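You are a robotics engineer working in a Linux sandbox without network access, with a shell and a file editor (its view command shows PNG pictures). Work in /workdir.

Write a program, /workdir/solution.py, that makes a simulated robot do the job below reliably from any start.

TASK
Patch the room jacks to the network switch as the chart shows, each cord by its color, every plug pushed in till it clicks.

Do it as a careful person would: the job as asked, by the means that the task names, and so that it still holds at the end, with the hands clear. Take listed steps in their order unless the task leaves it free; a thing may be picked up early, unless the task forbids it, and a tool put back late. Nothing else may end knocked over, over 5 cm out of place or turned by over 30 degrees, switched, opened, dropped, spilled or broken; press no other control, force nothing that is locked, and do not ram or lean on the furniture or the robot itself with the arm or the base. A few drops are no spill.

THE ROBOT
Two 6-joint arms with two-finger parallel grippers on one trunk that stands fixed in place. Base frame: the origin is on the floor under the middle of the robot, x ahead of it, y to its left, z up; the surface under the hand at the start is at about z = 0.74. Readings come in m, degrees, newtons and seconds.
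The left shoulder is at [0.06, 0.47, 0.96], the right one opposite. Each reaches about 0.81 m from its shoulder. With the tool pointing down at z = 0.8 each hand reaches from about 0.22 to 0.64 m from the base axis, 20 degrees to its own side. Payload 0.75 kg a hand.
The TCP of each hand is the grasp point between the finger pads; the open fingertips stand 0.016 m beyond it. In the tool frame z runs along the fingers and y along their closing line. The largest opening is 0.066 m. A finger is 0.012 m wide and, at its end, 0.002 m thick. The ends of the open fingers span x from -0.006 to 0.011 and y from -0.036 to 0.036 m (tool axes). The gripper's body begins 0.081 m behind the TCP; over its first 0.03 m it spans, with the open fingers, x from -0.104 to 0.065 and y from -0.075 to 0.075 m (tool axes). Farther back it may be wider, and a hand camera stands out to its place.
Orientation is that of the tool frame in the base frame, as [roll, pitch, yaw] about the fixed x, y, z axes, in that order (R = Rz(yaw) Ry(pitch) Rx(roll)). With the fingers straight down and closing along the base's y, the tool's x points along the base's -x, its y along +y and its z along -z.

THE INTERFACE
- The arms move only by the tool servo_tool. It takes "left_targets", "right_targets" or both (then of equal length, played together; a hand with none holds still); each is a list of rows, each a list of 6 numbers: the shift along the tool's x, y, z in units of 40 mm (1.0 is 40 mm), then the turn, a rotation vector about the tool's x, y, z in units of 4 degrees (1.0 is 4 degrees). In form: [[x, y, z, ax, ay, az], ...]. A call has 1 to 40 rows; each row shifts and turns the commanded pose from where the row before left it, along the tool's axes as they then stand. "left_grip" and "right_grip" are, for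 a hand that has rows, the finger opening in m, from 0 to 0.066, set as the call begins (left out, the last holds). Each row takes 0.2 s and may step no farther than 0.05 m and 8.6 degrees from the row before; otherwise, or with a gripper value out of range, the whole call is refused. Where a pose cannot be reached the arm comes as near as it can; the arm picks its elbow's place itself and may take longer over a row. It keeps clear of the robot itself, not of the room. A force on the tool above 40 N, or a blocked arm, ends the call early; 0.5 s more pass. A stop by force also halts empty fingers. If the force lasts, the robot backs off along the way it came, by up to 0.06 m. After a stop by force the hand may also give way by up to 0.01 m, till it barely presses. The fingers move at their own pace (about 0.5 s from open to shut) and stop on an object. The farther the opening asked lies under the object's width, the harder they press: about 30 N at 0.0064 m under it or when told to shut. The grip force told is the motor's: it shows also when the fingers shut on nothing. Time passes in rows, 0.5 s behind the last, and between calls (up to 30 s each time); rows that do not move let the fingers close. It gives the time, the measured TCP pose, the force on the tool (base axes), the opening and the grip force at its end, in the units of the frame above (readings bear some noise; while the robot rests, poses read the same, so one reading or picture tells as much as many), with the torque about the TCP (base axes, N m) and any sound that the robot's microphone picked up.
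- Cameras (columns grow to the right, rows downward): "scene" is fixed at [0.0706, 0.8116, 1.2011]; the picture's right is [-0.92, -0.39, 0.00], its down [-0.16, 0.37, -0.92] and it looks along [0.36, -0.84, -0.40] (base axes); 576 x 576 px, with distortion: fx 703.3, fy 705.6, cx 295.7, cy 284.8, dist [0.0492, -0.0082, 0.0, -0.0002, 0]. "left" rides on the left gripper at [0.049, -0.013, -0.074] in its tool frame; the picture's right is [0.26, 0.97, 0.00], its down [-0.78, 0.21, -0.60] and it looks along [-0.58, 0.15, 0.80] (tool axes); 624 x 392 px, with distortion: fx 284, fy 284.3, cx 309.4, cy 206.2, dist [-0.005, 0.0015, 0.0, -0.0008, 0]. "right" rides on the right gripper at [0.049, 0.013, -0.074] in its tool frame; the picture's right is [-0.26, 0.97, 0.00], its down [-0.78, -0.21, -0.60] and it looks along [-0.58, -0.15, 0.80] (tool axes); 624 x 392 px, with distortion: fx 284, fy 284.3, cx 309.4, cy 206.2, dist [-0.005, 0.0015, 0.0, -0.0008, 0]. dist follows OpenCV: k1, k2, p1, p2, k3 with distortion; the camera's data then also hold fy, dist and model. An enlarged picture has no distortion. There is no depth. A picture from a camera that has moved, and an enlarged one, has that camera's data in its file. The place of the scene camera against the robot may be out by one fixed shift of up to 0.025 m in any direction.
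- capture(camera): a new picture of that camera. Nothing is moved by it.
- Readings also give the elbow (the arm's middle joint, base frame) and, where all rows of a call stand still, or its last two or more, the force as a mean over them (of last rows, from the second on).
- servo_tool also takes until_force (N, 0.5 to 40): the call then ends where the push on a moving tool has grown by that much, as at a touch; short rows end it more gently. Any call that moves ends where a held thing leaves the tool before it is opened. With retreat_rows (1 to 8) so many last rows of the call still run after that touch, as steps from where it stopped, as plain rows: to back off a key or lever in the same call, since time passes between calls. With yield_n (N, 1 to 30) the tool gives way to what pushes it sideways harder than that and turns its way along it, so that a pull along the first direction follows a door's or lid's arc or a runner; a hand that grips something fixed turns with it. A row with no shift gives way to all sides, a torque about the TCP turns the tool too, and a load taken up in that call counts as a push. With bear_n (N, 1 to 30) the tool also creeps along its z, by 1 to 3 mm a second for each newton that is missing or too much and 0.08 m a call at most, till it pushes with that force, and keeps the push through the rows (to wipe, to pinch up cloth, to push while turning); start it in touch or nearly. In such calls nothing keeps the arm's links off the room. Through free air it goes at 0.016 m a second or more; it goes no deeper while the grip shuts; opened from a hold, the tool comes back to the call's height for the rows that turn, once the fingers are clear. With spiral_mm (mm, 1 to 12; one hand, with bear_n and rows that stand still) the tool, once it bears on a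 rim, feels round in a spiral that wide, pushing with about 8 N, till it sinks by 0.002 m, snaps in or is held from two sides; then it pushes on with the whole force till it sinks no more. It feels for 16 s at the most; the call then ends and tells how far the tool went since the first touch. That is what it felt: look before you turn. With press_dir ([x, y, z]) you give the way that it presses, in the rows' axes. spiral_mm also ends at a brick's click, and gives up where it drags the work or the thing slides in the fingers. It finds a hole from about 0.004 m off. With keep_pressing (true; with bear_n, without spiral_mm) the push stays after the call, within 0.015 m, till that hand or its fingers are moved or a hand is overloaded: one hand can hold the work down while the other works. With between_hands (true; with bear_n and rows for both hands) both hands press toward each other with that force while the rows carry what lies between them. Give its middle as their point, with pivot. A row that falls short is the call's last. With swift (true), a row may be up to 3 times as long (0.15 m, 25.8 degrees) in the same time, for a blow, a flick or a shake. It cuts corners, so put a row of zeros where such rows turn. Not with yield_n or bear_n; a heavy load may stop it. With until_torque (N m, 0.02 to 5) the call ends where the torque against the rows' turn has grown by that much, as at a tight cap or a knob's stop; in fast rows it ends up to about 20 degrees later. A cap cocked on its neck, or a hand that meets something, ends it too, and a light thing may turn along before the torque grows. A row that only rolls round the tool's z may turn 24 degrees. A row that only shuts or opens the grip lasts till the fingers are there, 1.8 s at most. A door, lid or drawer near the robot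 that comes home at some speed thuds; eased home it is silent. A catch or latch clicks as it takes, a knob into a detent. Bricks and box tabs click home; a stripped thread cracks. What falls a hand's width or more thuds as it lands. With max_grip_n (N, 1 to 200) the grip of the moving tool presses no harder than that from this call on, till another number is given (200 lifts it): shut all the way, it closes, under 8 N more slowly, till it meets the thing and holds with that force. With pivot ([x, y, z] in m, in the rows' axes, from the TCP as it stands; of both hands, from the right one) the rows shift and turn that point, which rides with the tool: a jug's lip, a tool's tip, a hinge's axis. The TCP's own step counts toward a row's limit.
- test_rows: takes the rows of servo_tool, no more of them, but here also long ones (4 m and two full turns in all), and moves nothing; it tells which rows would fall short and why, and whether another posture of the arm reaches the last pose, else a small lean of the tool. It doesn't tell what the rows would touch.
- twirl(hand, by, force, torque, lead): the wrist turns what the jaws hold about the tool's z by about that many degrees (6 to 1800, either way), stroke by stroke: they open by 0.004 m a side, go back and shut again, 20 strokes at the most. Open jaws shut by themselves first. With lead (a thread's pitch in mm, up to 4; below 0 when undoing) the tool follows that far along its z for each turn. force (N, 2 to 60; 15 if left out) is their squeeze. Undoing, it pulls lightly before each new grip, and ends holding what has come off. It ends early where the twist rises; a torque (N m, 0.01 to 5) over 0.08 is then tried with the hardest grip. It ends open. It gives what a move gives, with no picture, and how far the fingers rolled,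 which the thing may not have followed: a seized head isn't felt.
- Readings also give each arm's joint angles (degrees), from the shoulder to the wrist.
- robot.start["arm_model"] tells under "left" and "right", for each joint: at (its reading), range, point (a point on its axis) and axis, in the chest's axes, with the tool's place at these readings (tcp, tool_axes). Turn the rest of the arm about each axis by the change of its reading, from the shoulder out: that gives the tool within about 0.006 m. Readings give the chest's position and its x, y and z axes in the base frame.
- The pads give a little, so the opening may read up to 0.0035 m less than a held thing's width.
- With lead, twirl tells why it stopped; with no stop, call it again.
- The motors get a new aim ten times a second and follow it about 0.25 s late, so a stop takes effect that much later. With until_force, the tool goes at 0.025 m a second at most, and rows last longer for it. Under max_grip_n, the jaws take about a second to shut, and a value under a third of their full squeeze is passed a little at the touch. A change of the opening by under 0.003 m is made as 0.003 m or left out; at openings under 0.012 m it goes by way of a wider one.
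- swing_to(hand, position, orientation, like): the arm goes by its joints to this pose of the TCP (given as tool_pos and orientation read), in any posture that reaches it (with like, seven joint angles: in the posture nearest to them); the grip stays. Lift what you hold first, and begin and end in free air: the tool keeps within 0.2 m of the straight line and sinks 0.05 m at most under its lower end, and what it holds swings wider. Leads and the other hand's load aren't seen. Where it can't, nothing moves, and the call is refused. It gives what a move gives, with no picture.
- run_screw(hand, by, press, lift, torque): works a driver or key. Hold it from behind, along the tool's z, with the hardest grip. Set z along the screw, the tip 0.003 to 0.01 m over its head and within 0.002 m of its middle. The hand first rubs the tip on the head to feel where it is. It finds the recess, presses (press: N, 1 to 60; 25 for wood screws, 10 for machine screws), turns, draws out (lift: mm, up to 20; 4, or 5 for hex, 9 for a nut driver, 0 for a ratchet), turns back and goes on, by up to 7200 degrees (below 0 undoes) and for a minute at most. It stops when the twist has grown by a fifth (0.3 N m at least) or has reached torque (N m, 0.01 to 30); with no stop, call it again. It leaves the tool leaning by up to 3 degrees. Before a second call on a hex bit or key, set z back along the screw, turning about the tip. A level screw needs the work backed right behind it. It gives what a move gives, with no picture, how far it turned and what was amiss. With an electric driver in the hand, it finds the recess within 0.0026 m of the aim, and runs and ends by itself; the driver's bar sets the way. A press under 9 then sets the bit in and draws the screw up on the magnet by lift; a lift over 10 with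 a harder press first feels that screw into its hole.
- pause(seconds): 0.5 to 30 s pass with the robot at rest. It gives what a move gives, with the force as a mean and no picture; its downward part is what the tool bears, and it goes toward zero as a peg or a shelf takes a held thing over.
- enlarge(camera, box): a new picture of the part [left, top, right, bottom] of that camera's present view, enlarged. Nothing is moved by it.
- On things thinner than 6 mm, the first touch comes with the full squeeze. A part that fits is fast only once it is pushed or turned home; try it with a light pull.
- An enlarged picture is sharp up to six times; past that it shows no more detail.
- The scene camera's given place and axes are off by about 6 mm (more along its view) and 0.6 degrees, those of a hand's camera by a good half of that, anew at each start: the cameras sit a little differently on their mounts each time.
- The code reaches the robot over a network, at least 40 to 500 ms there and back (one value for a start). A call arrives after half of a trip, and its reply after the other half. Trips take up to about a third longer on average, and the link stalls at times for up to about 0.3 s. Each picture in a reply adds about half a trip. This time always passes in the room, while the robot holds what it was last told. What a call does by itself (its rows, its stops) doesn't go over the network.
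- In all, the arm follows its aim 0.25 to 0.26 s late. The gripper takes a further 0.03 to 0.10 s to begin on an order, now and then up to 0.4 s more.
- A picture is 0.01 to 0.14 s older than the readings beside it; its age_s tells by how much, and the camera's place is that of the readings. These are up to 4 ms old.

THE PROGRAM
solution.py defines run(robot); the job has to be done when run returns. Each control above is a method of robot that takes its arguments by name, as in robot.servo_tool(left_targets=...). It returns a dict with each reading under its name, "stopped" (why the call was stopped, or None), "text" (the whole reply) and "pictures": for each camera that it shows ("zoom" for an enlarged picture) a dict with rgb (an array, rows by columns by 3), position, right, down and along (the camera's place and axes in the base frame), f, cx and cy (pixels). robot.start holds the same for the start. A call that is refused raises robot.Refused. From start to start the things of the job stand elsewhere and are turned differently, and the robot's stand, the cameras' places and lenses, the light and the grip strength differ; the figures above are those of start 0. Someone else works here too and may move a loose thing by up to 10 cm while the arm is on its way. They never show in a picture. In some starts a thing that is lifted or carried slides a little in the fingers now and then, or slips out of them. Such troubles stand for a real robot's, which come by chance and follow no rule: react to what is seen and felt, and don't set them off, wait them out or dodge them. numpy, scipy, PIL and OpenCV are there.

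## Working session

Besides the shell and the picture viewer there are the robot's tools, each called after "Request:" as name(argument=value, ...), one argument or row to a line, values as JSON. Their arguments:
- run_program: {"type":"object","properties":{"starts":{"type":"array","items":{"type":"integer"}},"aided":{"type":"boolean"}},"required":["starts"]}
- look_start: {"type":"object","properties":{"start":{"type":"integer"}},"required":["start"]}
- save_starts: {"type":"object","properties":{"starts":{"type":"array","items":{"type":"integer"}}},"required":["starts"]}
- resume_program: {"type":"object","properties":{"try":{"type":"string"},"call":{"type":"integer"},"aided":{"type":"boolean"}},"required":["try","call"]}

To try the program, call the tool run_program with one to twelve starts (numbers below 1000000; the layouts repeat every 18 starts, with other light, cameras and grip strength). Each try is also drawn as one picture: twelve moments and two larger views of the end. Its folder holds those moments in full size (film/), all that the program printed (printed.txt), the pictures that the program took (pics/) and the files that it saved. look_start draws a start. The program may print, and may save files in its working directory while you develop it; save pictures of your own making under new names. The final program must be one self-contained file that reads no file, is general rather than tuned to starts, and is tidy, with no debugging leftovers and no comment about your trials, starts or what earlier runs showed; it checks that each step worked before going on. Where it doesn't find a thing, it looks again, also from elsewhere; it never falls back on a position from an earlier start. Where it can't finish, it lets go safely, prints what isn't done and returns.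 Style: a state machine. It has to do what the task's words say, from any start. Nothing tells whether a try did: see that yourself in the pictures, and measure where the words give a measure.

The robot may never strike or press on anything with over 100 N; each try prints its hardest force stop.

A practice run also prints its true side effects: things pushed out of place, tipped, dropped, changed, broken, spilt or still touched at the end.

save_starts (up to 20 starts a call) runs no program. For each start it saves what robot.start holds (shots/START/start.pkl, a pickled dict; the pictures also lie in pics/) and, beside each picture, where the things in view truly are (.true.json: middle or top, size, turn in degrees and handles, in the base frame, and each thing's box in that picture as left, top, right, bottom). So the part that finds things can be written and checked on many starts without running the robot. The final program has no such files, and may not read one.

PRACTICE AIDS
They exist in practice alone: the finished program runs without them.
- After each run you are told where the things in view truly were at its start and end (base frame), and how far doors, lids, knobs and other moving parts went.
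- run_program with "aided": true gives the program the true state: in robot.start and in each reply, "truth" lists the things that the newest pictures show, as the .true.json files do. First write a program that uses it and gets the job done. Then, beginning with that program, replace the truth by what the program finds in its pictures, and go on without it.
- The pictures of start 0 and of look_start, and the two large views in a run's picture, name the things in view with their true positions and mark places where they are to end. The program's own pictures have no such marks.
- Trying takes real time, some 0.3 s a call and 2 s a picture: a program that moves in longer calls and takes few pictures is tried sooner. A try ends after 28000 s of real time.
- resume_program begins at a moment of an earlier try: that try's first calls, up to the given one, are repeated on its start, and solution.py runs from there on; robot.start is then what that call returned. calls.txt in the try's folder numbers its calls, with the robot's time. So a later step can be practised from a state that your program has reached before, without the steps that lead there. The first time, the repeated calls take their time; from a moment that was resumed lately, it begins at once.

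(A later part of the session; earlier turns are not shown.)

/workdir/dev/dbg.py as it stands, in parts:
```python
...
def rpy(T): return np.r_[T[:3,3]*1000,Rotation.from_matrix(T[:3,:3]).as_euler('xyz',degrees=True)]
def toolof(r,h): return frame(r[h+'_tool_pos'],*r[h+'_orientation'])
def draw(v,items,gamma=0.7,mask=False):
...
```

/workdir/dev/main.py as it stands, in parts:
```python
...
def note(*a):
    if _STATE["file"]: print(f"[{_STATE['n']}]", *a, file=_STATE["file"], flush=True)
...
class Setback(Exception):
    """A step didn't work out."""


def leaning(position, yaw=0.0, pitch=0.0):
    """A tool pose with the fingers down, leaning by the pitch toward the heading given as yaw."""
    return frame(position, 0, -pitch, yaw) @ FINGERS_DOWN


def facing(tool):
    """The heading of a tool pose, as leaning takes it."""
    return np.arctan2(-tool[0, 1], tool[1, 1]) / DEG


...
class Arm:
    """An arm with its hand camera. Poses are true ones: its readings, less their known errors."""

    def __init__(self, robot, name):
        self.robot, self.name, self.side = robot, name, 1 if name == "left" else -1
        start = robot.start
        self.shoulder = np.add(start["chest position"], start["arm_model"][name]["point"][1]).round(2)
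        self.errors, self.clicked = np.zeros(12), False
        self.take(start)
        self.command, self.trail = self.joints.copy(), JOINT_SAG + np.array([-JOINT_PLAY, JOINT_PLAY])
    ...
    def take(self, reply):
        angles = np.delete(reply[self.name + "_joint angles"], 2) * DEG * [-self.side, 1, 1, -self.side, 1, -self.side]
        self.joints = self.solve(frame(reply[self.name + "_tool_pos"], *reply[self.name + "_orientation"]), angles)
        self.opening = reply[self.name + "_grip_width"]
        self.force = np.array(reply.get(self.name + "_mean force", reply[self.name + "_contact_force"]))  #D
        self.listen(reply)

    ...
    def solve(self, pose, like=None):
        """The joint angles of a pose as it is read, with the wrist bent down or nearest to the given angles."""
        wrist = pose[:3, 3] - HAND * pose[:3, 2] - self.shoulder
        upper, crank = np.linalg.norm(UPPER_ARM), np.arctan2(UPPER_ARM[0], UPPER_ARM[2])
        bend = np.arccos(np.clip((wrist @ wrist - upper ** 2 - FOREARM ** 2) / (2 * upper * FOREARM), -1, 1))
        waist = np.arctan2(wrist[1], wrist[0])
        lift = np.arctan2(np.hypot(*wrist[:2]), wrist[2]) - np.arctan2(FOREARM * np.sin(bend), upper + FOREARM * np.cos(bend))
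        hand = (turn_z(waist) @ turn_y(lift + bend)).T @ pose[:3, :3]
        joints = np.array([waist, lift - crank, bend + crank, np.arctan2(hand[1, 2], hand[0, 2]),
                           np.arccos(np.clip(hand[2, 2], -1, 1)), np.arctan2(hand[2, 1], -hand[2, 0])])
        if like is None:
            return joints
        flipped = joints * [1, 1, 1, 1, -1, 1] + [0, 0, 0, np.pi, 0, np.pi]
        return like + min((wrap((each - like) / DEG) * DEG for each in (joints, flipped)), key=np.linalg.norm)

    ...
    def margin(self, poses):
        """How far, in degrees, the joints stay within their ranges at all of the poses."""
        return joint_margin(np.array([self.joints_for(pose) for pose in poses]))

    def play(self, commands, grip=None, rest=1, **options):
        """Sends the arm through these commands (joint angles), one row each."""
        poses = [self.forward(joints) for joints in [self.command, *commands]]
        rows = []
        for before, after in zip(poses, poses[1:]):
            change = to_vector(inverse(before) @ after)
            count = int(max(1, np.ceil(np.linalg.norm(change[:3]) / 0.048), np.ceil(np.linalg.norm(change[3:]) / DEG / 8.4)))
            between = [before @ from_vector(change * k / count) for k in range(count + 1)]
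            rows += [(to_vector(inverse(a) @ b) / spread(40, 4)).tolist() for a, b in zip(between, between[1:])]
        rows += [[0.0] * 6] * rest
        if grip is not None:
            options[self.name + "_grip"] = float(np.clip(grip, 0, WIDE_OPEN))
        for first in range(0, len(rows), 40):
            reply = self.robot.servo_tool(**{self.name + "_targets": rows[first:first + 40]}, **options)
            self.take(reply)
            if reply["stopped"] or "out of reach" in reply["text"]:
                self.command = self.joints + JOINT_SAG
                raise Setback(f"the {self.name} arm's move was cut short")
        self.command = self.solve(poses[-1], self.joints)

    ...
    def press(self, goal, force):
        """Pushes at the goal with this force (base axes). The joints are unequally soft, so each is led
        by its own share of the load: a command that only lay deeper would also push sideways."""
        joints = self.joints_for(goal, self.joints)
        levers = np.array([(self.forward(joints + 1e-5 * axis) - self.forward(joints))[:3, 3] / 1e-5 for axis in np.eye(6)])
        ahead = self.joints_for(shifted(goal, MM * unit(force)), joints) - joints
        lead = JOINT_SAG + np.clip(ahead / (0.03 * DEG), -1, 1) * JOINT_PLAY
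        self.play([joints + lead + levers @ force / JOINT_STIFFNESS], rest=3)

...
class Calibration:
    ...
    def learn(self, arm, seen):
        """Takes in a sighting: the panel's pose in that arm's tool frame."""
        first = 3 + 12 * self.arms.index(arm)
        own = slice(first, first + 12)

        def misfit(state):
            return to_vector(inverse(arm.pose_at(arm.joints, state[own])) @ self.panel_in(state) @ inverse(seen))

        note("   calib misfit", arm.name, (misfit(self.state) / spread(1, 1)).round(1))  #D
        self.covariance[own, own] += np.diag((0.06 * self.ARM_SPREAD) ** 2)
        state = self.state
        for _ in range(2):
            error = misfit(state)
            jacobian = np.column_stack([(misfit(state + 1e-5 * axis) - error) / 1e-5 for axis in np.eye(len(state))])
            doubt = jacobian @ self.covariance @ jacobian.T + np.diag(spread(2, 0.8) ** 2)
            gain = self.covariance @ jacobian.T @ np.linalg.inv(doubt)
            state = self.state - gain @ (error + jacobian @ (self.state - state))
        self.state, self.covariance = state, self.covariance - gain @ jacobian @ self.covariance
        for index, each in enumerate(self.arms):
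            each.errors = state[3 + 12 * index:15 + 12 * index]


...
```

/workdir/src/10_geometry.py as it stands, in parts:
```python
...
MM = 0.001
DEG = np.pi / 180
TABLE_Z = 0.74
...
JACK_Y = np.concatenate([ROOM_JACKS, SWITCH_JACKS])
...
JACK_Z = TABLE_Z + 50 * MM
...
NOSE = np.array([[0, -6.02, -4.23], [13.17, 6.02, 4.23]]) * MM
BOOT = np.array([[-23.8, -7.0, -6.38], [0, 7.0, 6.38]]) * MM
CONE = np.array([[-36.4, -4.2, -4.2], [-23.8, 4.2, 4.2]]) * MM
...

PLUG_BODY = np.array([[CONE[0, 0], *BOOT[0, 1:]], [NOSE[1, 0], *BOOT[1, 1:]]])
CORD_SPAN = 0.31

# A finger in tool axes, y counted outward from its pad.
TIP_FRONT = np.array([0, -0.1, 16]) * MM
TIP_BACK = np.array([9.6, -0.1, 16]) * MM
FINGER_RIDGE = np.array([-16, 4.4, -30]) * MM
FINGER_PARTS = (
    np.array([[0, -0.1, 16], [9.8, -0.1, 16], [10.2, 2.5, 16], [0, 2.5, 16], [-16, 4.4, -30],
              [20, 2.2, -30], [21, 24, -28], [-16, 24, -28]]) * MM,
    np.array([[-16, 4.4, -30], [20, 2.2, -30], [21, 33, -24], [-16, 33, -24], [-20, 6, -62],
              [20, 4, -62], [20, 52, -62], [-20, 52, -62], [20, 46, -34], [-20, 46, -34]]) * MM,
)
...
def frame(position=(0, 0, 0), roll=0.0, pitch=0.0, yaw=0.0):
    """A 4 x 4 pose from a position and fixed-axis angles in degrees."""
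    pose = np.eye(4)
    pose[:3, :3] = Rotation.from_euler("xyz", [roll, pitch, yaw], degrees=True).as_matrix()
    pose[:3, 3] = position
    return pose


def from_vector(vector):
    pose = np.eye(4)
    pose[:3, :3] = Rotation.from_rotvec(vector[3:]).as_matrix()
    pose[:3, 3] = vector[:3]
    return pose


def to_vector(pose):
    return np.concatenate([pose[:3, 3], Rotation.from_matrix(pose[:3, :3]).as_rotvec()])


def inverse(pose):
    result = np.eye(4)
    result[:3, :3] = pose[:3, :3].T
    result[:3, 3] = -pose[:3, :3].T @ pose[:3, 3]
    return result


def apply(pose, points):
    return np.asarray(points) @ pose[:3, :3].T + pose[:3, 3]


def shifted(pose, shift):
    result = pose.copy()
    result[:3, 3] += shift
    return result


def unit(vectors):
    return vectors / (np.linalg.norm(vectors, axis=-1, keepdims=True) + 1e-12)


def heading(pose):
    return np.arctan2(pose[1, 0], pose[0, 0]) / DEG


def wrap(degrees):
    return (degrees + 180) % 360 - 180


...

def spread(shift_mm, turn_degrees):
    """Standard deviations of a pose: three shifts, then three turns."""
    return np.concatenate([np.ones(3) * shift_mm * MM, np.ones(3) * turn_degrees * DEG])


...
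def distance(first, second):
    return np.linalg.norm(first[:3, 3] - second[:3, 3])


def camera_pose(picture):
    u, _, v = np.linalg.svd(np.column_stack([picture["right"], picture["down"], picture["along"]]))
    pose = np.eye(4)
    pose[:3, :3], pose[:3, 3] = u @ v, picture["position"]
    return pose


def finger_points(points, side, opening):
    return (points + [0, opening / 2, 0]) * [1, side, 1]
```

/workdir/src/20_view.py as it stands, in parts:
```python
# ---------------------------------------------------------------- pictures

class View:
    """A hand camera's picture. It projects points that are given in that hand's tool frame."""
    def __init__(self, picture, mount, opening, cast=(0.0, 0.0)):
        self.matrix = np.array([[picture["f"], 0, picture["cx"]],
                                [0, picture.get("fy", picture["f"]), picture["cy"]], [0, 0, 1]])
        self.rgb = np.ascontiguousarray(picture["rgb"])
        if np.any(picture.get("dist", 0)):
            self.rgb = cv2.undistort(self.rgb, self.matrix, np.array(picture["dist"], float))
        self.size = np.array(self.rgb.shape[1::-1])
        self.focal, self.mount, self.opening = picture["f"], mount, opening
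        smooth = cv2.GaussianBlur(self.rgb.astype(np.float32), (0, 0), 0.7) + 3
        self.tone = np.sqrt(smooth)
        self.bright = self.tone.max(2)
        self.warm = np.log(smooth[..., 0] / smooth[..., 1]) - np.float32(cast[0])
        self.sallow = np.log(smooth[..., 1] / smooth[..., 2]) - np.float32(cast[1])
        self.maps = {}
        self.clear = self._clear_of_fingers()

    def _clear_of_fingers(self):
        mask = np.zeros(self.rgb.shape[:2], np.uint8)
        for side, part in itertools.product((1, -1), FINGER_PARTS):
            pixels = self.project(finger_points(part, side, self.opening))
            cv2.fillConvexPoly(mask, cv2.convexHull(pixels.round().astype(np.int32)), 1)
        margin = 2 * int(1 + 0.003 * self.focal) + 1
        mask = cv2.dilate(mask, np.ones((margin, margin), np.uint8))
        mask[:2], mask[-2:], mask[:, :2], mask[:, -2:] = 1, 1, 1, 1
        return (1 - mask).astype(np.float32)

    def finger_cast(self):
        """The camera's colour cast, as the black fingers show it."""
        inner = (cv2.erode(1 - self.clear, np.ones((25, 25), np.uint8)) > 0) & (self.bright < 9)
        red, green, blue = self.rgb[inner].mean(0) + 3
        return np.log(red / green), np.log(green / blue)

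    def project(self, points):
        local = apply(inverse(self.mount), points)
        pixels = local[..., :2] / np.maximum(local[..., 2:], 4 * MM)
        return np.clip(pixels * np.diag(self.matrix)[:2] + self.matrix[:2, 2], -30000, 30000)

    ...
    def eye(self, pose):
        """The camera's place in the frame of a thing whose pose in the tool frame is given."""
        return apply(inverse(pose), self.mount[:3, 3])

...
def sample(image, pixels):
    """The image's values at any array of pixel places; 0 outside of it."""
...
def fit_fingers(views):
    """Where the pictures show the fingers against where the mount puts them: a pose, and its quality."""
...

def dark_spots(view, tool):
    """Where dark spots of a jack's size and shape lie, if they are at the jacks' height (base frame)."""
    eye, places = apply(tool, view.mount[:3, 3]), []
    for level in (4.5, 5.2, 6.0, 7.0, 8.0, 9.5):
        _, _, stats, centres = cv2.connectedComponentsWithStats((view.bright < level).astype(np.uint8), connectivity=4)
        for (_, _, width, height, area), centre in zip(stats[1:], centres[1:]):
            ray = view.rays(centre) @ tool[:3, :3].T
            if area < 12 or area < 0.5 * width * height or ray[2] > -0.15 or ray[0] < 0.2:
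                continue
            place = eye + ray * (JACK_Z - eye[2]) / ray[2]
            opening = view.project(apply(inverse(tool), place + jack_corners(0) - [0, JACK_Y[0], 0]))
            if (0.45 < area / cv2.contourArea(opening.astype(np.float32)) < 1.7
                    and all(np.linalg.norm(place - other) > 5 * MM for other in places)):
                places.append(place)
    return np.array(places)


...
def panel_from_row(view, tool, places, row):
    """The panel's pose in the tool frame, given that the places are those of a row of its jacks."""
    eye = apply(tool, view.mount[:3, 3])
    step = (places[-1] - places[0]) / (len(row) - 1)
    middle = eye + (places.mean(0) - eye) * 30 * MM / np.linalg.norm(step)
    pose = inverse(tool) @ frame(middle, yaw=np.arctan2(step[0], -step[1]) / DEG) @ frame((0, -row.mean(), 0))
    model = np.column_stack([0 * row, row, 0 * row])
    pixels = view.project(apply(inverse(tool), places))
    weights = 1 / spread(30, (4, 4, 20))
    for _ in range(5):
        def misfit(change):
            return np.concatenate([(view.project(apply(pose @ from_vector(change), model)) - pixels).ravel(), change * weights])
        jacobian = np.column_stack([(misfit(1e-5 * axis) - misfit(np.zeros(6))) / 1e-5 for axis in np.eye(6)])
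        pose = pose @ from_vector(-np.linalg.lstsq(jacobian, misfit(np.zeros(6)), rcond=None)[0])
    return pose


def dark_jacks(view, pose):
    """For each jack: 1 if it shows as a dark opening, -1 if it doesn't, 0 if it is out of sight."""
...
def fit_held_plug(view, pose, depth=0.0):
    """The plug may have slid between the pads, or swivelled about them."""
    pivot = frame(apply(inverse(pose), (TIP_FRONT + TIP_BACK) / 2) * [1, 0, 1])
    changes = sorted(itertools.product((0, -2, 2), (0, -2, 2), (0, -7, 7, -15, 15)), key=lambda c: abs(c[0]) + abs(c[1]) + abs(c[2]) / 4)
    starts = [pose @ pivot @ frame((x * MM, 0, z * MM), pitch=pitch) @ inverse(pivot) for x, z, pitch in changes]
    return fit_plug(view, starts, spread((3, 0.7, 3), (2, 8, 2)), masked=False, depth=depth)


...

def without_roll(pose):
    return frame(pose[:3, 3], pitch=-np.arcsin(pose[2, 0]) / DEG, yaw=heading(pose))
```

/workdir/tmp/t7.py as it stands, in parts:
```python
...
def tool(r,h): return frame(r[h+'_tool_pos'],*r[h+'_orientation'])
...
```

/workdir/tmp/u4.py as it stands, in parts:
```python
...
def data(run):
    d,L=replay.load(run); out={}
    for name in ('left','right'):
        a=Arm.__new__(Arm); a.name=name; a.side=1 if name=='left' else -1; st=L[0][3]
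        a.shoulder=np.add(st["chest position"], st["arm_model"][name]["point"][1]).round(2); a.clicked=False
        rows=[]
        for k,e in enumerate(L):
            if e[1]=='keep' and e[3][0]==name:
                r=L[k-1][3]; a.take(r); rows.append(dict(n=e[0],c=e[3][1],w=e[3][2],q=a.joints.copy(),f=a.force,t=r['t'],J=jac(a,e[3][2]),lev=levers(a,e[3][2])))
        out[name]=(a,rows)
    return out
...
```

View /workdir/tmp/m.png

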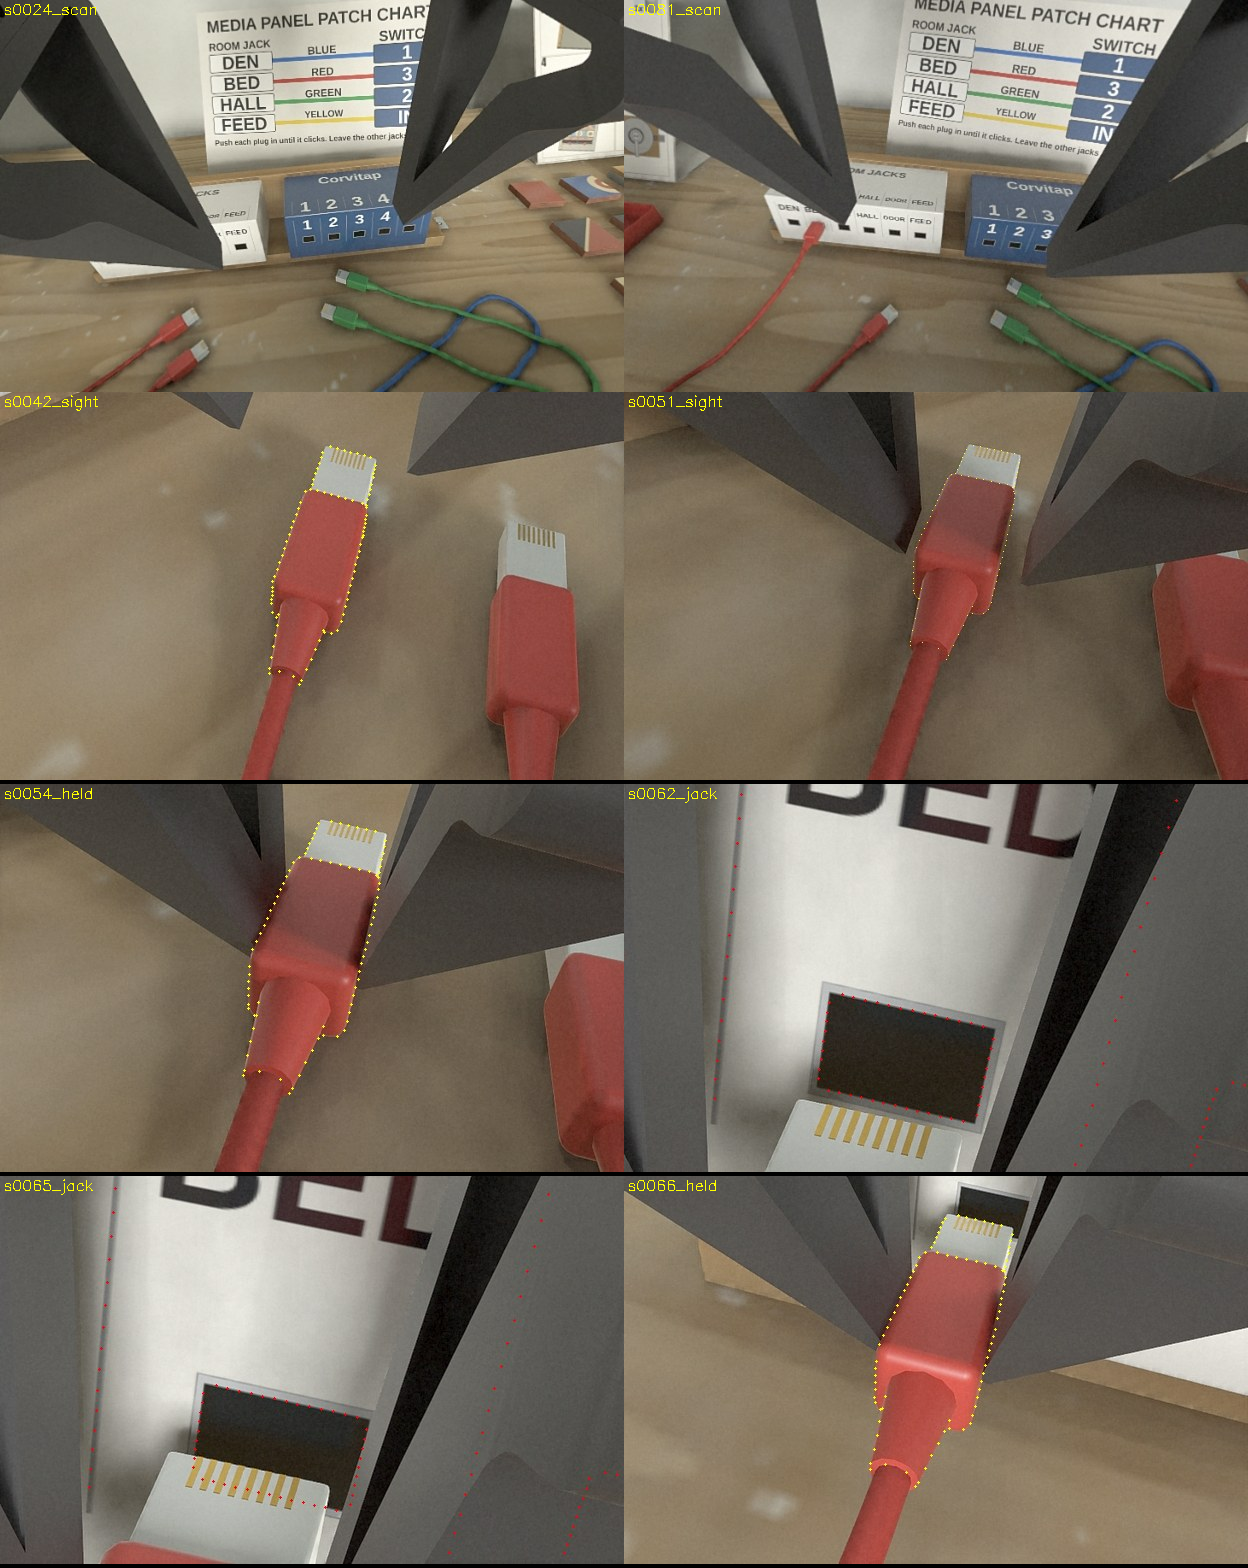

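View /workdir/start0/pics/000_scene.png

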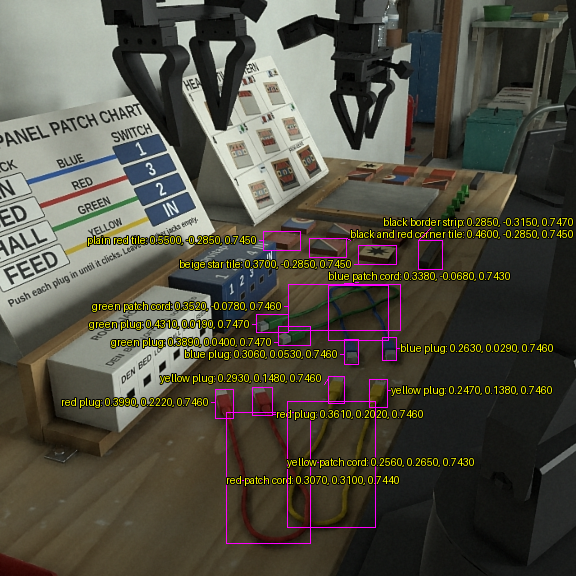

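```bash
cd /workdir && mkdir -p old && cp -r src old/src_022 && cat > src/30_arm.py <<'EOF'


# ---------------------------------------------------------------- arms

UPPER_ARM, FOREARM, HAND = np.array([0.0596, 0, 0.3]), 0.3, 0.2
JOINT_LOW = np.array([-172, -100, 16, -140, 10, -170]) * DEG
JOINT_HIGH = np.array([172, 68.5, 172, 140, 122, 170]) * DEG
JOINT_STIFFNESS = np.array([155, 220, 400, 52, 120, 30])
# The arm's weight is shared by elbow, wrist and TCP. Sag and loaded play are per metre of its lever.
WEIGHT_SHARES = np.array([0.157, 0.572, 0.271])
JOINT_SAG = np.array([0, 3.11, 1.59, 6.95, 3.58, 0]) * DEG
JOINT_PLAY = np.array([0.147, 0.429, 0.514, 0.08, 0.172, 0.085]) * DEG
LOADED_PLAY = np.array([0, 1.593, -0.545, 0, 0, 0]) * DEG
LEAST_JOINT_STEP = 0.025 * DEG
FINGERS_DOWN = np.diag([-1.0, 1.0, -1.0, 1.0])
WIDE_OPEN = 66 * MM


class Setback(Exception):
    """A step didn't work out."""


def leaning(position, yaw=0.0, pitch=0.0):
    """A tool pose with the fingers down, leaning by the pitch toward the heading given as yaw."""
    return frame(position, 0, -pitch, yaw) @ FINGERS_DOWN


def facing(tool):
    """The heading of a tool pose, as leaning takes it."""
    return np.arctan2(-tool[0, 1], tool[1, 1]) / DEG


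def turn_y(angle):
    return np.array([[np.cos(angle), 0, np.sin(angle)], [0, 1, 0], [-np.sin(angle), 0, np.cos(angle)]])


def turn_z(angle):
    return np.array([[np.cos(angle), -np.sin(angle), 0], [np.sin(angle), np.cos(angle), 0], [0, 0, 1]])


def joint_margin(joints):
    return np.minimum(joints - JOINT_LOW, JOINT_HIGH - joints).min() / DEG


class Arm:
    """An arm with its hand camera. Poses are true ones: its readings, less their known errors."""

    def __init__(self, robot, name):
        self.robot, self.name, self.side = robot, name, 1 if name == "left" else -1
        start = robot.start
        self.shoulder = np.add(start["chest position"], start["arm_model"][name]["point"][1]).round(2)
        self.errors, self.clicked = np.zeros(12), False
        self.read(start)
        self.command = self.joints + self.slack(self.joints)[0]
        picture = start["pictures"][name]
        self.mount = inverse(self.forward(self.joints)) @ camera_pose(picture)
        self.cast = View(picture, self.mount, self.opening).finger_cast()
        self.mount = inverse(fit_fingers([self.view_of(picture)])[0]) @ self.mount

    def read(self, reply):
        angles = np.delete(reply[self.name + "_joint angles"], 2) * DEG * [-self.side, 1, 1, -self.side, 1, -self.side]
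        self.joints = self.solve(frame(reply[self.name + "_tool_pos"], *reply[self.name + "_orientation"]), angles)
        self.opening = reply[self.name + "_grip_width"]
        self.force = np.array(reply.get(self.name + "_mean force", reply[self.name + "_contact_force"]))  #D
        self.listen(reply)

    def listen(self, reply):
        heard = [line for line in reply["text"].splitlines() if line.startswith("heard")]
        self.clicked |= any("snap" in line or "click" in line for line in heard)
        return reply

    # ---- kinematics

    def forward(self, joints):
        base = turn_z(joints[0])
        forearm = base @ turn_y(joints[1] + joints[2])
        pose = np.eye(4)
        pose[:3, :3] = forearm @ turn_z(joints[3]) @ turn_y(joints[4]) @ turn_z(joints[5])
        pose[:3, 3] = self.shoulder + base @ turn_y(joints[1]) @ UPPER_ARM + FOREARM * forearm[:, 2] + HAND * pose[:3, 2]
        return pose

    def wrist(self, pose):
        return pose[:3, 3] - HAND * pose[:3, 2] - self.shoulder

    def solve(self, pose, like=None):
        """The joint angles of a pose as it is read, with the wrist bent down or nearest to the given angles."""
        wrist = self.wrist(pose)
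        upper, crank = np.linalg.norm(UPPER_ARM), np.arctan2(UPPER_ARM[0], UPPER_ARM[2])
        bend = np.arccos(np.clip((wrist @ wrist - upper ** 2 - FOREARM ** 2) / (2 * upper * FOREARM), -1, 1))
        waist = np.arctan2(wrist[1], wrist[0])
        lift = np.arctan2(np.hypot(*wrist[:2]), wrist[2]) - np.arctan2(FOREARM * np.sin(bend), upper + FOREARM * np.cos(bend))
        hand = (turn_z(waist) @ turn_y(lift + bend)).T @ pose[:3, :3]
        joints = np.array([waist, lift - crank, bend + crank, np.arctan2(hand[1, 2], hand[0, 2]),
                           np.arccos(np.clip(hand[2, 2], -1, 1)), np.arctan2(hand[2, 1], -hand[2, 0])])
        if like is None:
            return joints
        flipped = joints * [1, 1, 1, 1, -1, 1] + [0, 0, 0, np.pi, 0, np.pi]
        return like + min((wrap((each - like) / DEG) * DEG for each in (joints, flipped)), key=np.linalg.norm)

    def pose_at(self, joints, errors):
        return self.forward(joints + errors[:6]) @ from_vector(errors[6:])

    def joints_for(self, pose, like=None):
        like = None if like is None else like + self.errors[:6]
        return self.solve(pose @ inverse(from_vector(self.errors[6:])), like) - self.errors[:6]

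    @property
    def pose(self):
        return self.pose_at(self.joints, self.errors)

    def margin(self, poses):
        """How far, in degrees, the joints stay within their ranges at all of the poses."""
        return joint_margin(np.array([self.joints_for(pose) for pose in poses]))

    def slack(self, joints):
        """How far each joint hangs behind its command by weight, and how far friction lets it trail besides."""
        def height(angles):
            pose = self.forward(angles)
            return WEIGHT_SHARES @ [(turn_y(angles[1]) @ UPPER_ARM)[2], self.wrist(pose)[2], pose[2, 3]]

        levers = slopes(height, joints)
        return JOINT_SAG * levers, JOINT_PLAY + LOADED_PLAY * abs(levers)

    def track(self, start, goals, step):
        """Joint angles that take the TCP along straight lines through the goals, the wrist turning evenly."""
        track = [start]
        for goal in goals:
            start, end = track[-1], self.joints_for(goal, track[-1])
            if abs(end - start).max() > 25 * DEG:
                end = self.joints_for(goal)
            origin = self.pose_at(start, self.errors)[:3, 3]
            count = int(np.ceil(max(np.linalg.norm(goal[:3, 3] - origin) / step, abs(end - start).max() / DEG / 7, 1)))
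            for share in np.arange(1, count + 1) / count:
                between = start + share * (end - start)
                pose = self.pose_at(between, self.errors)
                pose[:3, 3] = origin + share * (goal[:3, 3] - origin)
                track.append(self.joints_for(pose, between))
        return np.array(track)

    # ---- moving

    def play(self, commands, grip=None):
        """Sends the arm through these commands (joint angles), a row each. Tells whether all of them ran."""
        poses = [self.forward(joints) for joints in [self.command, *commands]]
        rows = []
        for before, after in zip(poses, poses[1:]):
            change = to_vector(inverse(before) @ after)
            count = int(max(1, np.ceil(np.linalg.norm(change[:3]) / 0.048), np.ceil(np.linalg.norm(change[3:]) / DEG / 8.4)))
            between = [before @ from_vector(change * k / count) for k in range(count + 1)]
            rows += [(to_vector(inverse(a) @ b) / spread(40, 4)).round(6).tolist() for a, b in zip(between, between[1:])]
        options = {} if grip is None else {self.name + "_grip": float(grip)}
        for first in range(0, len(rows), 40):
            reply = self.robot.servo_tool(**{self.name + "_targets": rows[first:first + 40]}, **options)
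            self.read(reply)
            if reply["stopped"] or "out of reach" in reply["text"]:
                self.command = self.joints + (0 if reply["stopped"] else self.slack(self.joints)[0])
                return False
        self.command = self.solve(poses[-1], self.joints)
        return True

    def travel(self, *goals, step=30 * MM, free=True, grip=None):
        """Moves along straight lines through the goals, each joint led by its sag and its play.
        At the end the play is taken out of the command again, so that the arm doesn't creep on."""
        origin, reached, way, commands = self.pose, self.joints, np.zeros(6), []
        for joints in self.track(self.joints, goals, step)[1:]:
            moving = abs(joints - reached) > LEAST_JOINT_STEP
            new_way = np.where(moving, np.sign(joints - reached), way)
            sag, play = self.slack(joints)
            if step <= 10 * MM and (new_way != way).any():
                commands.append(reached + sag + 0.85 * new_way * play)
            way, reached = new_way, np.where(moving, joints, reached)
            commands.append(np.minimum(reached + sag + way * play, JOINT_HIGH + 1.4 * DEG))
        if not self.play(commands + commands[-1:] * 2 + [reached + sag], grip):
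            raise Setback(f"the {self.name} arm's move was cut short")
        note("   travel", self.name, "miss", ((self.pose - goals[-1])[:3, 3] / MM).round(1), "lag", ((self.joints - reached) / DEG).round(2), self.force.round())  #D
        if free:
            # After a short move the model knows the arm's place about as well as a reading does.
            doubt = distance(origin, goals[-1]) / (60 * MM) + distance(self.pose, goals[-1]) / (4 * MM)
            self.joints = reached + min(1.0, 0.2 + doubt) * (self.joints - reached)
            self.command = self.joints + sag

    def press(self, goal, force):
        """Pushes at the goal with this force (base axes). The joints are unequally soft, so each is led
        by its own share of the load: a command that only lay deeper would also push sideways."""
        joints = self.joints_for(goal, self.joints)
        ahead = self.joints_for(shifted(goal, MM * unit(force)), joints) - joints
        sag, play = self.slack(joints)
        load = slopes(lambda angles: self.forward(angles)[:3, 3] @ force, joints)
        return self.play([joints + sag + np.clip(ahead / LEAST_JOINT_STEP, -1, 1) * play + load / JOINT_STIFFNESS] * 4)

    def relax(self):
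        return self.play([self.joints + self.slack(self.joints)[0]] * 3)

    def grip(self, opening):
        self.play([self.command] * 4, opening)

    # ---- looking

    def view_of(self, picture):
        return View(picture, self.mount, self.opening, self.cast)

    def look(self):
        return self.view_of(self.listen(self.robot.capture(camera=self.name))["pictures"][self.name])

    def look_closely(self, view, points):
        """An enlarged view of the points (tool frame), through the lens of the given whole view."""
        pixels = view.project(points)
        low, high = np.maximum(pixels.min(0), 0), np.minimum(pixels.max(0), view.size)
        size = view.size * np.clip(((high - low) / view.size).max(), 1 / 6, 1)
        corner = np.clip((low + high - size) / 2, 0, view.size - size)
        box = [int(round(value)) for value in (*corner, *(corner + size))]
        return self.view_of(self.listen(self.robot.enlarge(camera=self.name, box=box))["pictures"]["zoom"])


class Calibration:
    """Learns the panel's place and each arm's reading errors from what the hand cameras see."""

    ARM_SPREAD = np.concatenate([np.full(6, 2 * DEG), spread(4, 1.5)])

    def __init__(self, arms, panel):
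        self.arms = arms
        self.state = np.concatenate([panel[:2, 3], [heading(panel) * DEG], np.zeros(24)])
        self.covariance = np.diag(np.concatenate([[0.1, 0.1, 10 * DEG], self.ARM_SPREAD, self.ARM_SPREAD]) ** 2)
        self.last_joints = {arm: arm.joints for arm in arms}

    @staticmethod
    def panel_in(state):
        return frame((state[0], state[1], JACK_Z), yaw=state[2] / DEG)

    @property
    def panel(self):
        return self.panel_in(self.state)

    def learn_panel(self, arm, seen, middle, deviations):
        """Takes in the panel's pose in the tool frame, as it was seen around the middle (panel frame)."""
        self.learn(arm, lambda tool, panel: to_vector(inverse(panel @ frame(middle)) @ tool @ seen @ frame(middle)), deviations)

    def learn_height(self, arm, seen):
        """Takes in the pose, in the tool frame, of a plug that lies on the table."""
        self.learn(arm, lambda tool, _: apply(tool @ seen, BOOT.mean(0))[2:] - LYING_Z, np.array([3 * MM]))

    def learn(self, arm, misfit_of, deviations):
        first = 3 + 12 * self.arms.index(arm)
        own = slice(first, first + 12)

        def misfit(state):
            return misfit_of(arm.pose_at(arm.joints, state[own]), self.panel_in(state))

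        note("   calib misfit", arm.name, (misfit(self.state) / spread(1, 1)[:len(deviations)]).round(1))  #D
        moved = min(1.0, np.linalg.norm(arm.joints - self.last_joints[arm]) / (30 * DEG))
        self.last_joints[arm] = arm.joints
        self.covariance[own, own] += moved * np.diag((0.07 * self.ARM_SPREAD) ** 2)
        state = self.state
        for _ in range(2):
            jacobian = slopes(misfit, state).T
            doubt = jacobian @ self.covariance @ jacobian.T + np.diag(deviations ** 2)
            gain = self.covariance @ jacobian.T @ np.linalg.inv(doubt)
            state = self.state - gain @ (misfit(state) + jacobian @ (self.state - state))
        self.state, self.covariance = state, self.covariance - gain @ jacobian @ self.covariance
        for index, each in enumerate(self.arms):
            each.errors = state[3 + 12 * index:15 + 12 * index]
EOF
python3 - <<'EOF'
import re
p='/workdir/src/10_geometry.py'; s=open(p).read()
s=s.replace('''PLUG_BODY = np.array([[CONE[0, 0], *BOOT[0, 1:]], [NOSE[1, 0], *BOOT[1, 1:]]])
CORD_SPAN = 0.31
''','''PLUG_BODY = np.array([[CONE[0, 0], *BOOT[0, 1:]], [NOSE[1, 0], *BOOT[1, 1:]]])
LYING_Z = TABLE_Z + BOOT[1, 2]
CORD_SPAN = 0.31
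''')
s=s.replace('''def spread(shift_mm''','''def slopes(function, place):
    """The function's derivatives by each coordinate of the place, one a row."""
    here = function(place)
    return np.array([(function(place + 1e-5 * axis) - here) / 1e-5 for axis in np.eye(len(place))])


def spread(shift_mm''')
s=s.replace('''TIP_BACK = np.array([9.6, -0.1, 16]) * MM
''','''TIP_BACK = np.array([9.6, -0.1, 16]) * MM
BETWEEN_TIPS = (TIP_FRONT + TIP_BACK) / 2 * [1, 0, 1]
''')
open(p,'w').write(s)
p='/workdir/src/20_view.py'; s=open(p).read()
s=s.replace('''        self.clear = self._clear_of_fingers()

    def _clear_of_fingers(self):
        mask = np.zeros(self.rgb.shape[:2], np.uint8)
        for side, part in itertools.product((1, -1), FINGER_PARTS):
            pixels = self.project(finger_points(part, side, self.opening))
            cv2.fillConvexPoly(mask, cv2.convexHull(pixels.round().astype(np.int32)), 1)
        margin = 2 * int(1 + 0.003 * self.focal) + 1
        mask = cv2.dilate(mask, np.ones((margin, margin), np.uint8))
        mask[:2], mask[-2:], mask[:, :2], mask[:, -2:] = 1, 1, 1, 1
        return (1 - mask).astype(np.float32)
''','''        self.clear = np.pad(np.ones(self.size[::-1] - 4, np.float32), 2)
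        self.hide(finger_points(part, side, opening) for side in (1, -1) for part in FINGER_PARTS)

    def hide(self, parts):
        """Marks what lies behind these convex parts (their corners in the tool frame) as out of sight."""
        mask = np.zeros(self.rgb.shape[:2], np.uint8)
        for part in parts:
            cv2.fillConvexPoly(mask, cv2.convexHull(self.project(part).round().astype(np.int32)), 1)
        margin = 2 * int(1 + 0.003 * self.focal) + 1
        self.clear = self.clear * (1 - cv2.dilate(mask, np.ones((margin, margin), np.uint8)))
''')
s=s.replace('''    for _ in range(5):
        def misfit(change):
            return np.concatenate([(view.project(apply(pose @ from_vector(change), model)) - pixels).ravel(), change * weights])
        jacobian = np.column_stack([(misfit(1e-5 * axis) - misfit(np.zeros(6))) / 1e-5 for axis in np.eye(6)])
        pose = pose @ from_vector(-np.linalg.lstsq(jacobian, misfit(np.zeros(6)), rcond=None)[0])
    return pose
''','''
    def misfit(change):
        return np.concatenate([(view.project(apply(pose @ from_vector(change), model)) - pixels).ravel(), change * weights])

    for _ in range(5):
        pose = pose @ from_vector(-np.linalg.lstsq(slopes(misfit, np.zeros(6)).T, misfit(np.zeros(6)), rcond=None)[0])
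    return pose
''')
s=s.replace("pivot = frame(apply(inverse(pose), (TIP_FRONT + TIP_BACK) / 2) * [1, 0, 1])","pivot = frame(apply(inverse(pose), BETWEEN_TIPS) * [1, 0, 1])")
s=s.replace('''



def without_roll(pose):
    return frame(pose[:3, 3], pitch=-np.arcsin(pose[2, 0]) / DEG, yaw=heading(pose))''','''

def levelled(pose):
    """A plug's pose with the boot where it is, but neither rolled nor pitched."""
    return frame(apply(pose, BOOT.mean(0)), yaw=heading(pose)) @ frame(-BOOT.mean(0))''')
s=s.replace('''def dark_spots(view, tool):''','''def middle_in_sight(view, pose):
    """The middle of the jacks that the view shows, in the panel's frame."""
    jacks = JACK_Y[:, None] * [0, 1, 0]
    return np.average(jacks, axis=0, weights=sample(view.clear, view.project(apply(pose, jacks))) + 1e-6)


def dark_spots(view, tool):''')
open(p,'w').write(s)
EOF
tail -8 src/20_view.py; cat dev/dbg.py; sed -n 1,200p tmp/t21.py
```

```text
        if all(np.linalg.norm(points[index] - other) > 7 * MM for other in places):
            places.append(points[index])
    return places


def levelled(pose):
    """A plug's pose with the boot where it is, but neither rolled nor pitched."""
    return frame(apply(pose, BOOT.mean(0)), yaw=heading(pose)) @ frame(-BOOT.mean(0))
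import sys; sys.path.insert(0,'/workdir/dev')
from main import *; import pickle,time
np.set_printoptions(precision=2,suppress=True,linewidth=170)
def vec(T): return to_vector(T)/spread(1,1)
def rpy(T): return np.r_[T[:3,3]*1000,Rotation.from_matrix(T[:3,:3]).as_euler('xyz',degrees=True)]
def toolof(r,h): return frame(r[h+'_tool_pos'],*r[h+'_orientation'])
def draw(v,items,gamma=0.7,mask=False):
    im=(255*(v.rgb[...,::-1]/255.)**gamma).astype(np.uint8).copy()
    if mask: im[v.clear<.5,0]=120
    for P,col in items:
        for p in v.project(P): cv2.circle(im,tuple(p.round().astype(int)),1 if v.focal>500 else 0,col,-1)
    return im[::-1,::-1].copy()
def mont(ims,cols=3,out='/workdir/tmp/m.png',scale=1):
    if scale!=1: ims=[cv2.resize(i,None,fx=scale,fy=scale,interpolation=cv2.INTER_AREA) for i in ims]
    H=max(i.shape[0] for i in ims);W=max(i.shape[1] for i in ims); rows=(len(ims)+cols-1)//cols
    M=np.zeros((rows*H,cols*W,3),np.uint8)
    for k,i in enumerate(ims): M[k//cols*H:k//cols*H+i.shape[0],k%cols*W:k%cols*W+i.shape[1]]=i
    cv2.imwrite(out,M)
import sys,pickle; sys.path.insert(0,'dev')
from main import *
from scipy.optimize import least_squares
D=pickle.load(open('runs/021_start0/D.pkl','rb'))
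def pose(x,y,z,yaw,pitch,roll): return frame((x, y, z), roll, 0, yaw) @ leaning((0, 0, 0), 0, pitch)
o=0.022
def model(p):
    pts=[]
    for s in (1,-1):
        for z,(x0,x1),y in ((16,(0,10),2.5),(5,(-4,12),8),(-7,(-8,15),14),(-18,(-12,18),24),(-26,(-16,21),33),(-45,(-20,20),40),(-62,(-20,20),42),(-80,(-20,20),42)):
            pts+=[(x,s*(y+o*500),z) for x in (x0,x1)]
    pts=np.array(pts,float)
    return np.vstack([pts, grid([-45,0,p[3]],[-p[4],0,p[4]],[-81,-96,-111]),grid([-104,-75],[-p[5],p[5]],[-81,-111]), grid([35,p[6]],[-35,10],[p[7],-75,-95]), grid([-30,30],[-30,30],[-140,-170,-200])])*MM
def limit(p,y,z,yaw,pitch,roll):
    P=apply(pose(0,y,z,yaw,pitch,roll),model(p)); m=p[2]*MM
    dz=np.maximum(P[:,2]-p[1]*MM,0); ok=dz<m
    return max((p[0]*MM+np.sqrt(np.maximum(m*m-dz**2,0))-P[:,0])[ok].max() if ok.any() else 0,0.1)
C=[(c,0.1 if r is None else r[0][0,3]+0.0025) for *c,r in D if r is None or 'body' in r[1]]
f=lambda p:np.array([limit(p,*c)-x for c,x in C])/MM
best=None
for z0 in (800,815,830,845):
  for m in (15,30):
    r=least_squares(f,[150-m,z0,m,45,75,30,70,-55],loss='soft_l1',f_scale=4,diff_step=.01)
    if best is None or r.cost<best.cost: best=r
print(best.x.round(1),len(C)); e=f(best.x); print(np.percentile(e,[0,5,25,50,75,95,100]))
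for (c,x),v in zip(C,e):
    if abs(v)>12: print(np.round(c,3),round(x,3),round(v))
```

```bash
cd /workdir && wc -l src/*.py && ls -la src old && grep -n "def " src/30_arm.py | wc -l && grep -n "LYING_Z\|BETWEEN_TIPS\|def slopes\|def hide\|def levelled\|def middle_in_sight" src/10_geometry.py src/20_view.py && diff -q src/40_plan.py old/src_022/40_plan.py; diff -q src/50_job.py old/src_022/50_job.py; ls shots/0 shots/0/pics; python3 -c "
import json;d=json.load(open('shots/0/pics/000_scene.true.json'));print(json.dumps(d)[:1500])"
```

```text
  151 src/10_geometry.py
  499 src/20_view.py
  261 src/30_arm.py
  197 src/40_plan.py
  363 src/50_job.py
 1471 total
old:
total 12
drwxr-xr-x  3 agent agent 4096 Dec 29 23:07 .
drwxr-xr-x 10 agent agent 4096 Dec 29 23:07 ..
drwxr-xr-x  2 agent agent 4096 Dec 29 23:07 src_022

src:
total 92
drwxr-xr-x  2 agent agent  4096 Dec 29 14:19 .
drwxr-xr-x 10 agent agent  4096 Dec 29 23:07 ..
-rw-r--r--  1 agent agent  4919 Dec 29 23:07 10_geometry.py
-rw-r--r--  1 agent agent 26725 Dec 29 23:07 20_view.py
-rw-r--r--  1 agent agent 13249 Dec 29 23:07 30_arm.py
-rw-r--r--  1 agent agent 10876 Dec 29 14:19 40_plan.py
-rw-r--r--  1 agent agent 17726 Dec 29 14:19 50_job.py
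33
src/10_geometry.py:34:LYING_Z = TABLE_Z + BOOT[1, 2]
src/10_geometry.py:40:BETWEEN_TIPS = (TIP_FRONT + TIP_BACK) / 2 * [1, 0, 1]
src/10_geometry.py:112:def slopes(function, place):
src/20_view.py:23:    def hide(self, parts):
src/20_view.py:241:def middle_in_sight(view, pose):
src/20_view.py:477:    pivot = frame(apply(inverse(pose), BETWEEN_TIPS) * [1, 0, 1])
src/20_view.py:497:def levelled(pose):
shots/0:
pics
start.pkl

shots/0/pics:
000_left.json
000_left.png
000_left.true.json
000_right.json
000_right.png
000_right.true.json
000_scene.json
000_scene.png
000_scene.true.json
{"time_s": 0.0, "things": [{"name": "blue patch cord", "centre": [0.338, -0.068, 0.743], "corners": [[0.316, 0.033, 0.746], [0.271, 0.008, 0.746], [0.358, -0.147, 0.742], [0.395, -0.128, 0.742]], "top_z": 0.746, "box": [328, 285, 388, 340]}, {"name": "blue plug", "centre": [0.263, 0.029, 0.746], "size": [0.014, 0.013, 0.049], "yaw": 21.0, "tilt": 90, "foot_top_z": [0.74, 0.753], "box": [382, 337, 396, 360]}, {"name": "blue plug", "centre": [0.306, 0.053, 0.746], "size": [0.014, 0.013, 0.049], "yaw": 24.0, "tilt": 90, "foot_top_z": [0.74, 0.753], "box": [344, 339, 358, 364]}, {"name": "red patch cord", "centre": [0.307, 0.31, 0.744], "corners": [[0.281, 0.386, 0.743], [0.246, 0.366, 0.746], [0.347, 0.219, 0.746], [0.386, 0.24, 0.746]], "top_z": 0.747, "box": [226, 412, 310, 543]}, {"name": "red plug", "centre": [0.361, 0.202, 0.746], "size": [0.014, 0.013, 0.049], "yaw": -141.0, "tilt": 90, "foot_top_z": [0.74, 0.753], "box": [252, 387, 272, 415]}, {"name": "red plug", "centre": [0.399, 0.222, 0.746], "size": [0.014, 0.013, 0.049], "yaw": -143.0, "tilt": 90, "foot_top_z": [0.74, 0.753], "box": [215, 389, 233, 418]}, {"name": "green patch cord", "centre": [0.352, -0.078, 0.746], "corners": [[0.378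, 0.021, 0.748], [0.298, -0.15, 0.744], [0.329, -0.16, 0.745], [0.42, -0.001, 0.746]], "top_z": 0.748, "box": [288, 284, 400, 330]}, {"name": "green plug", "centre": [0.389, 0.04, 0.747], "size": [0.014, 0.013, 0.049], "yaw": -29.0, "tilt": 88, "foot_top_z": [0.74, 0.754], "box": [278,
```

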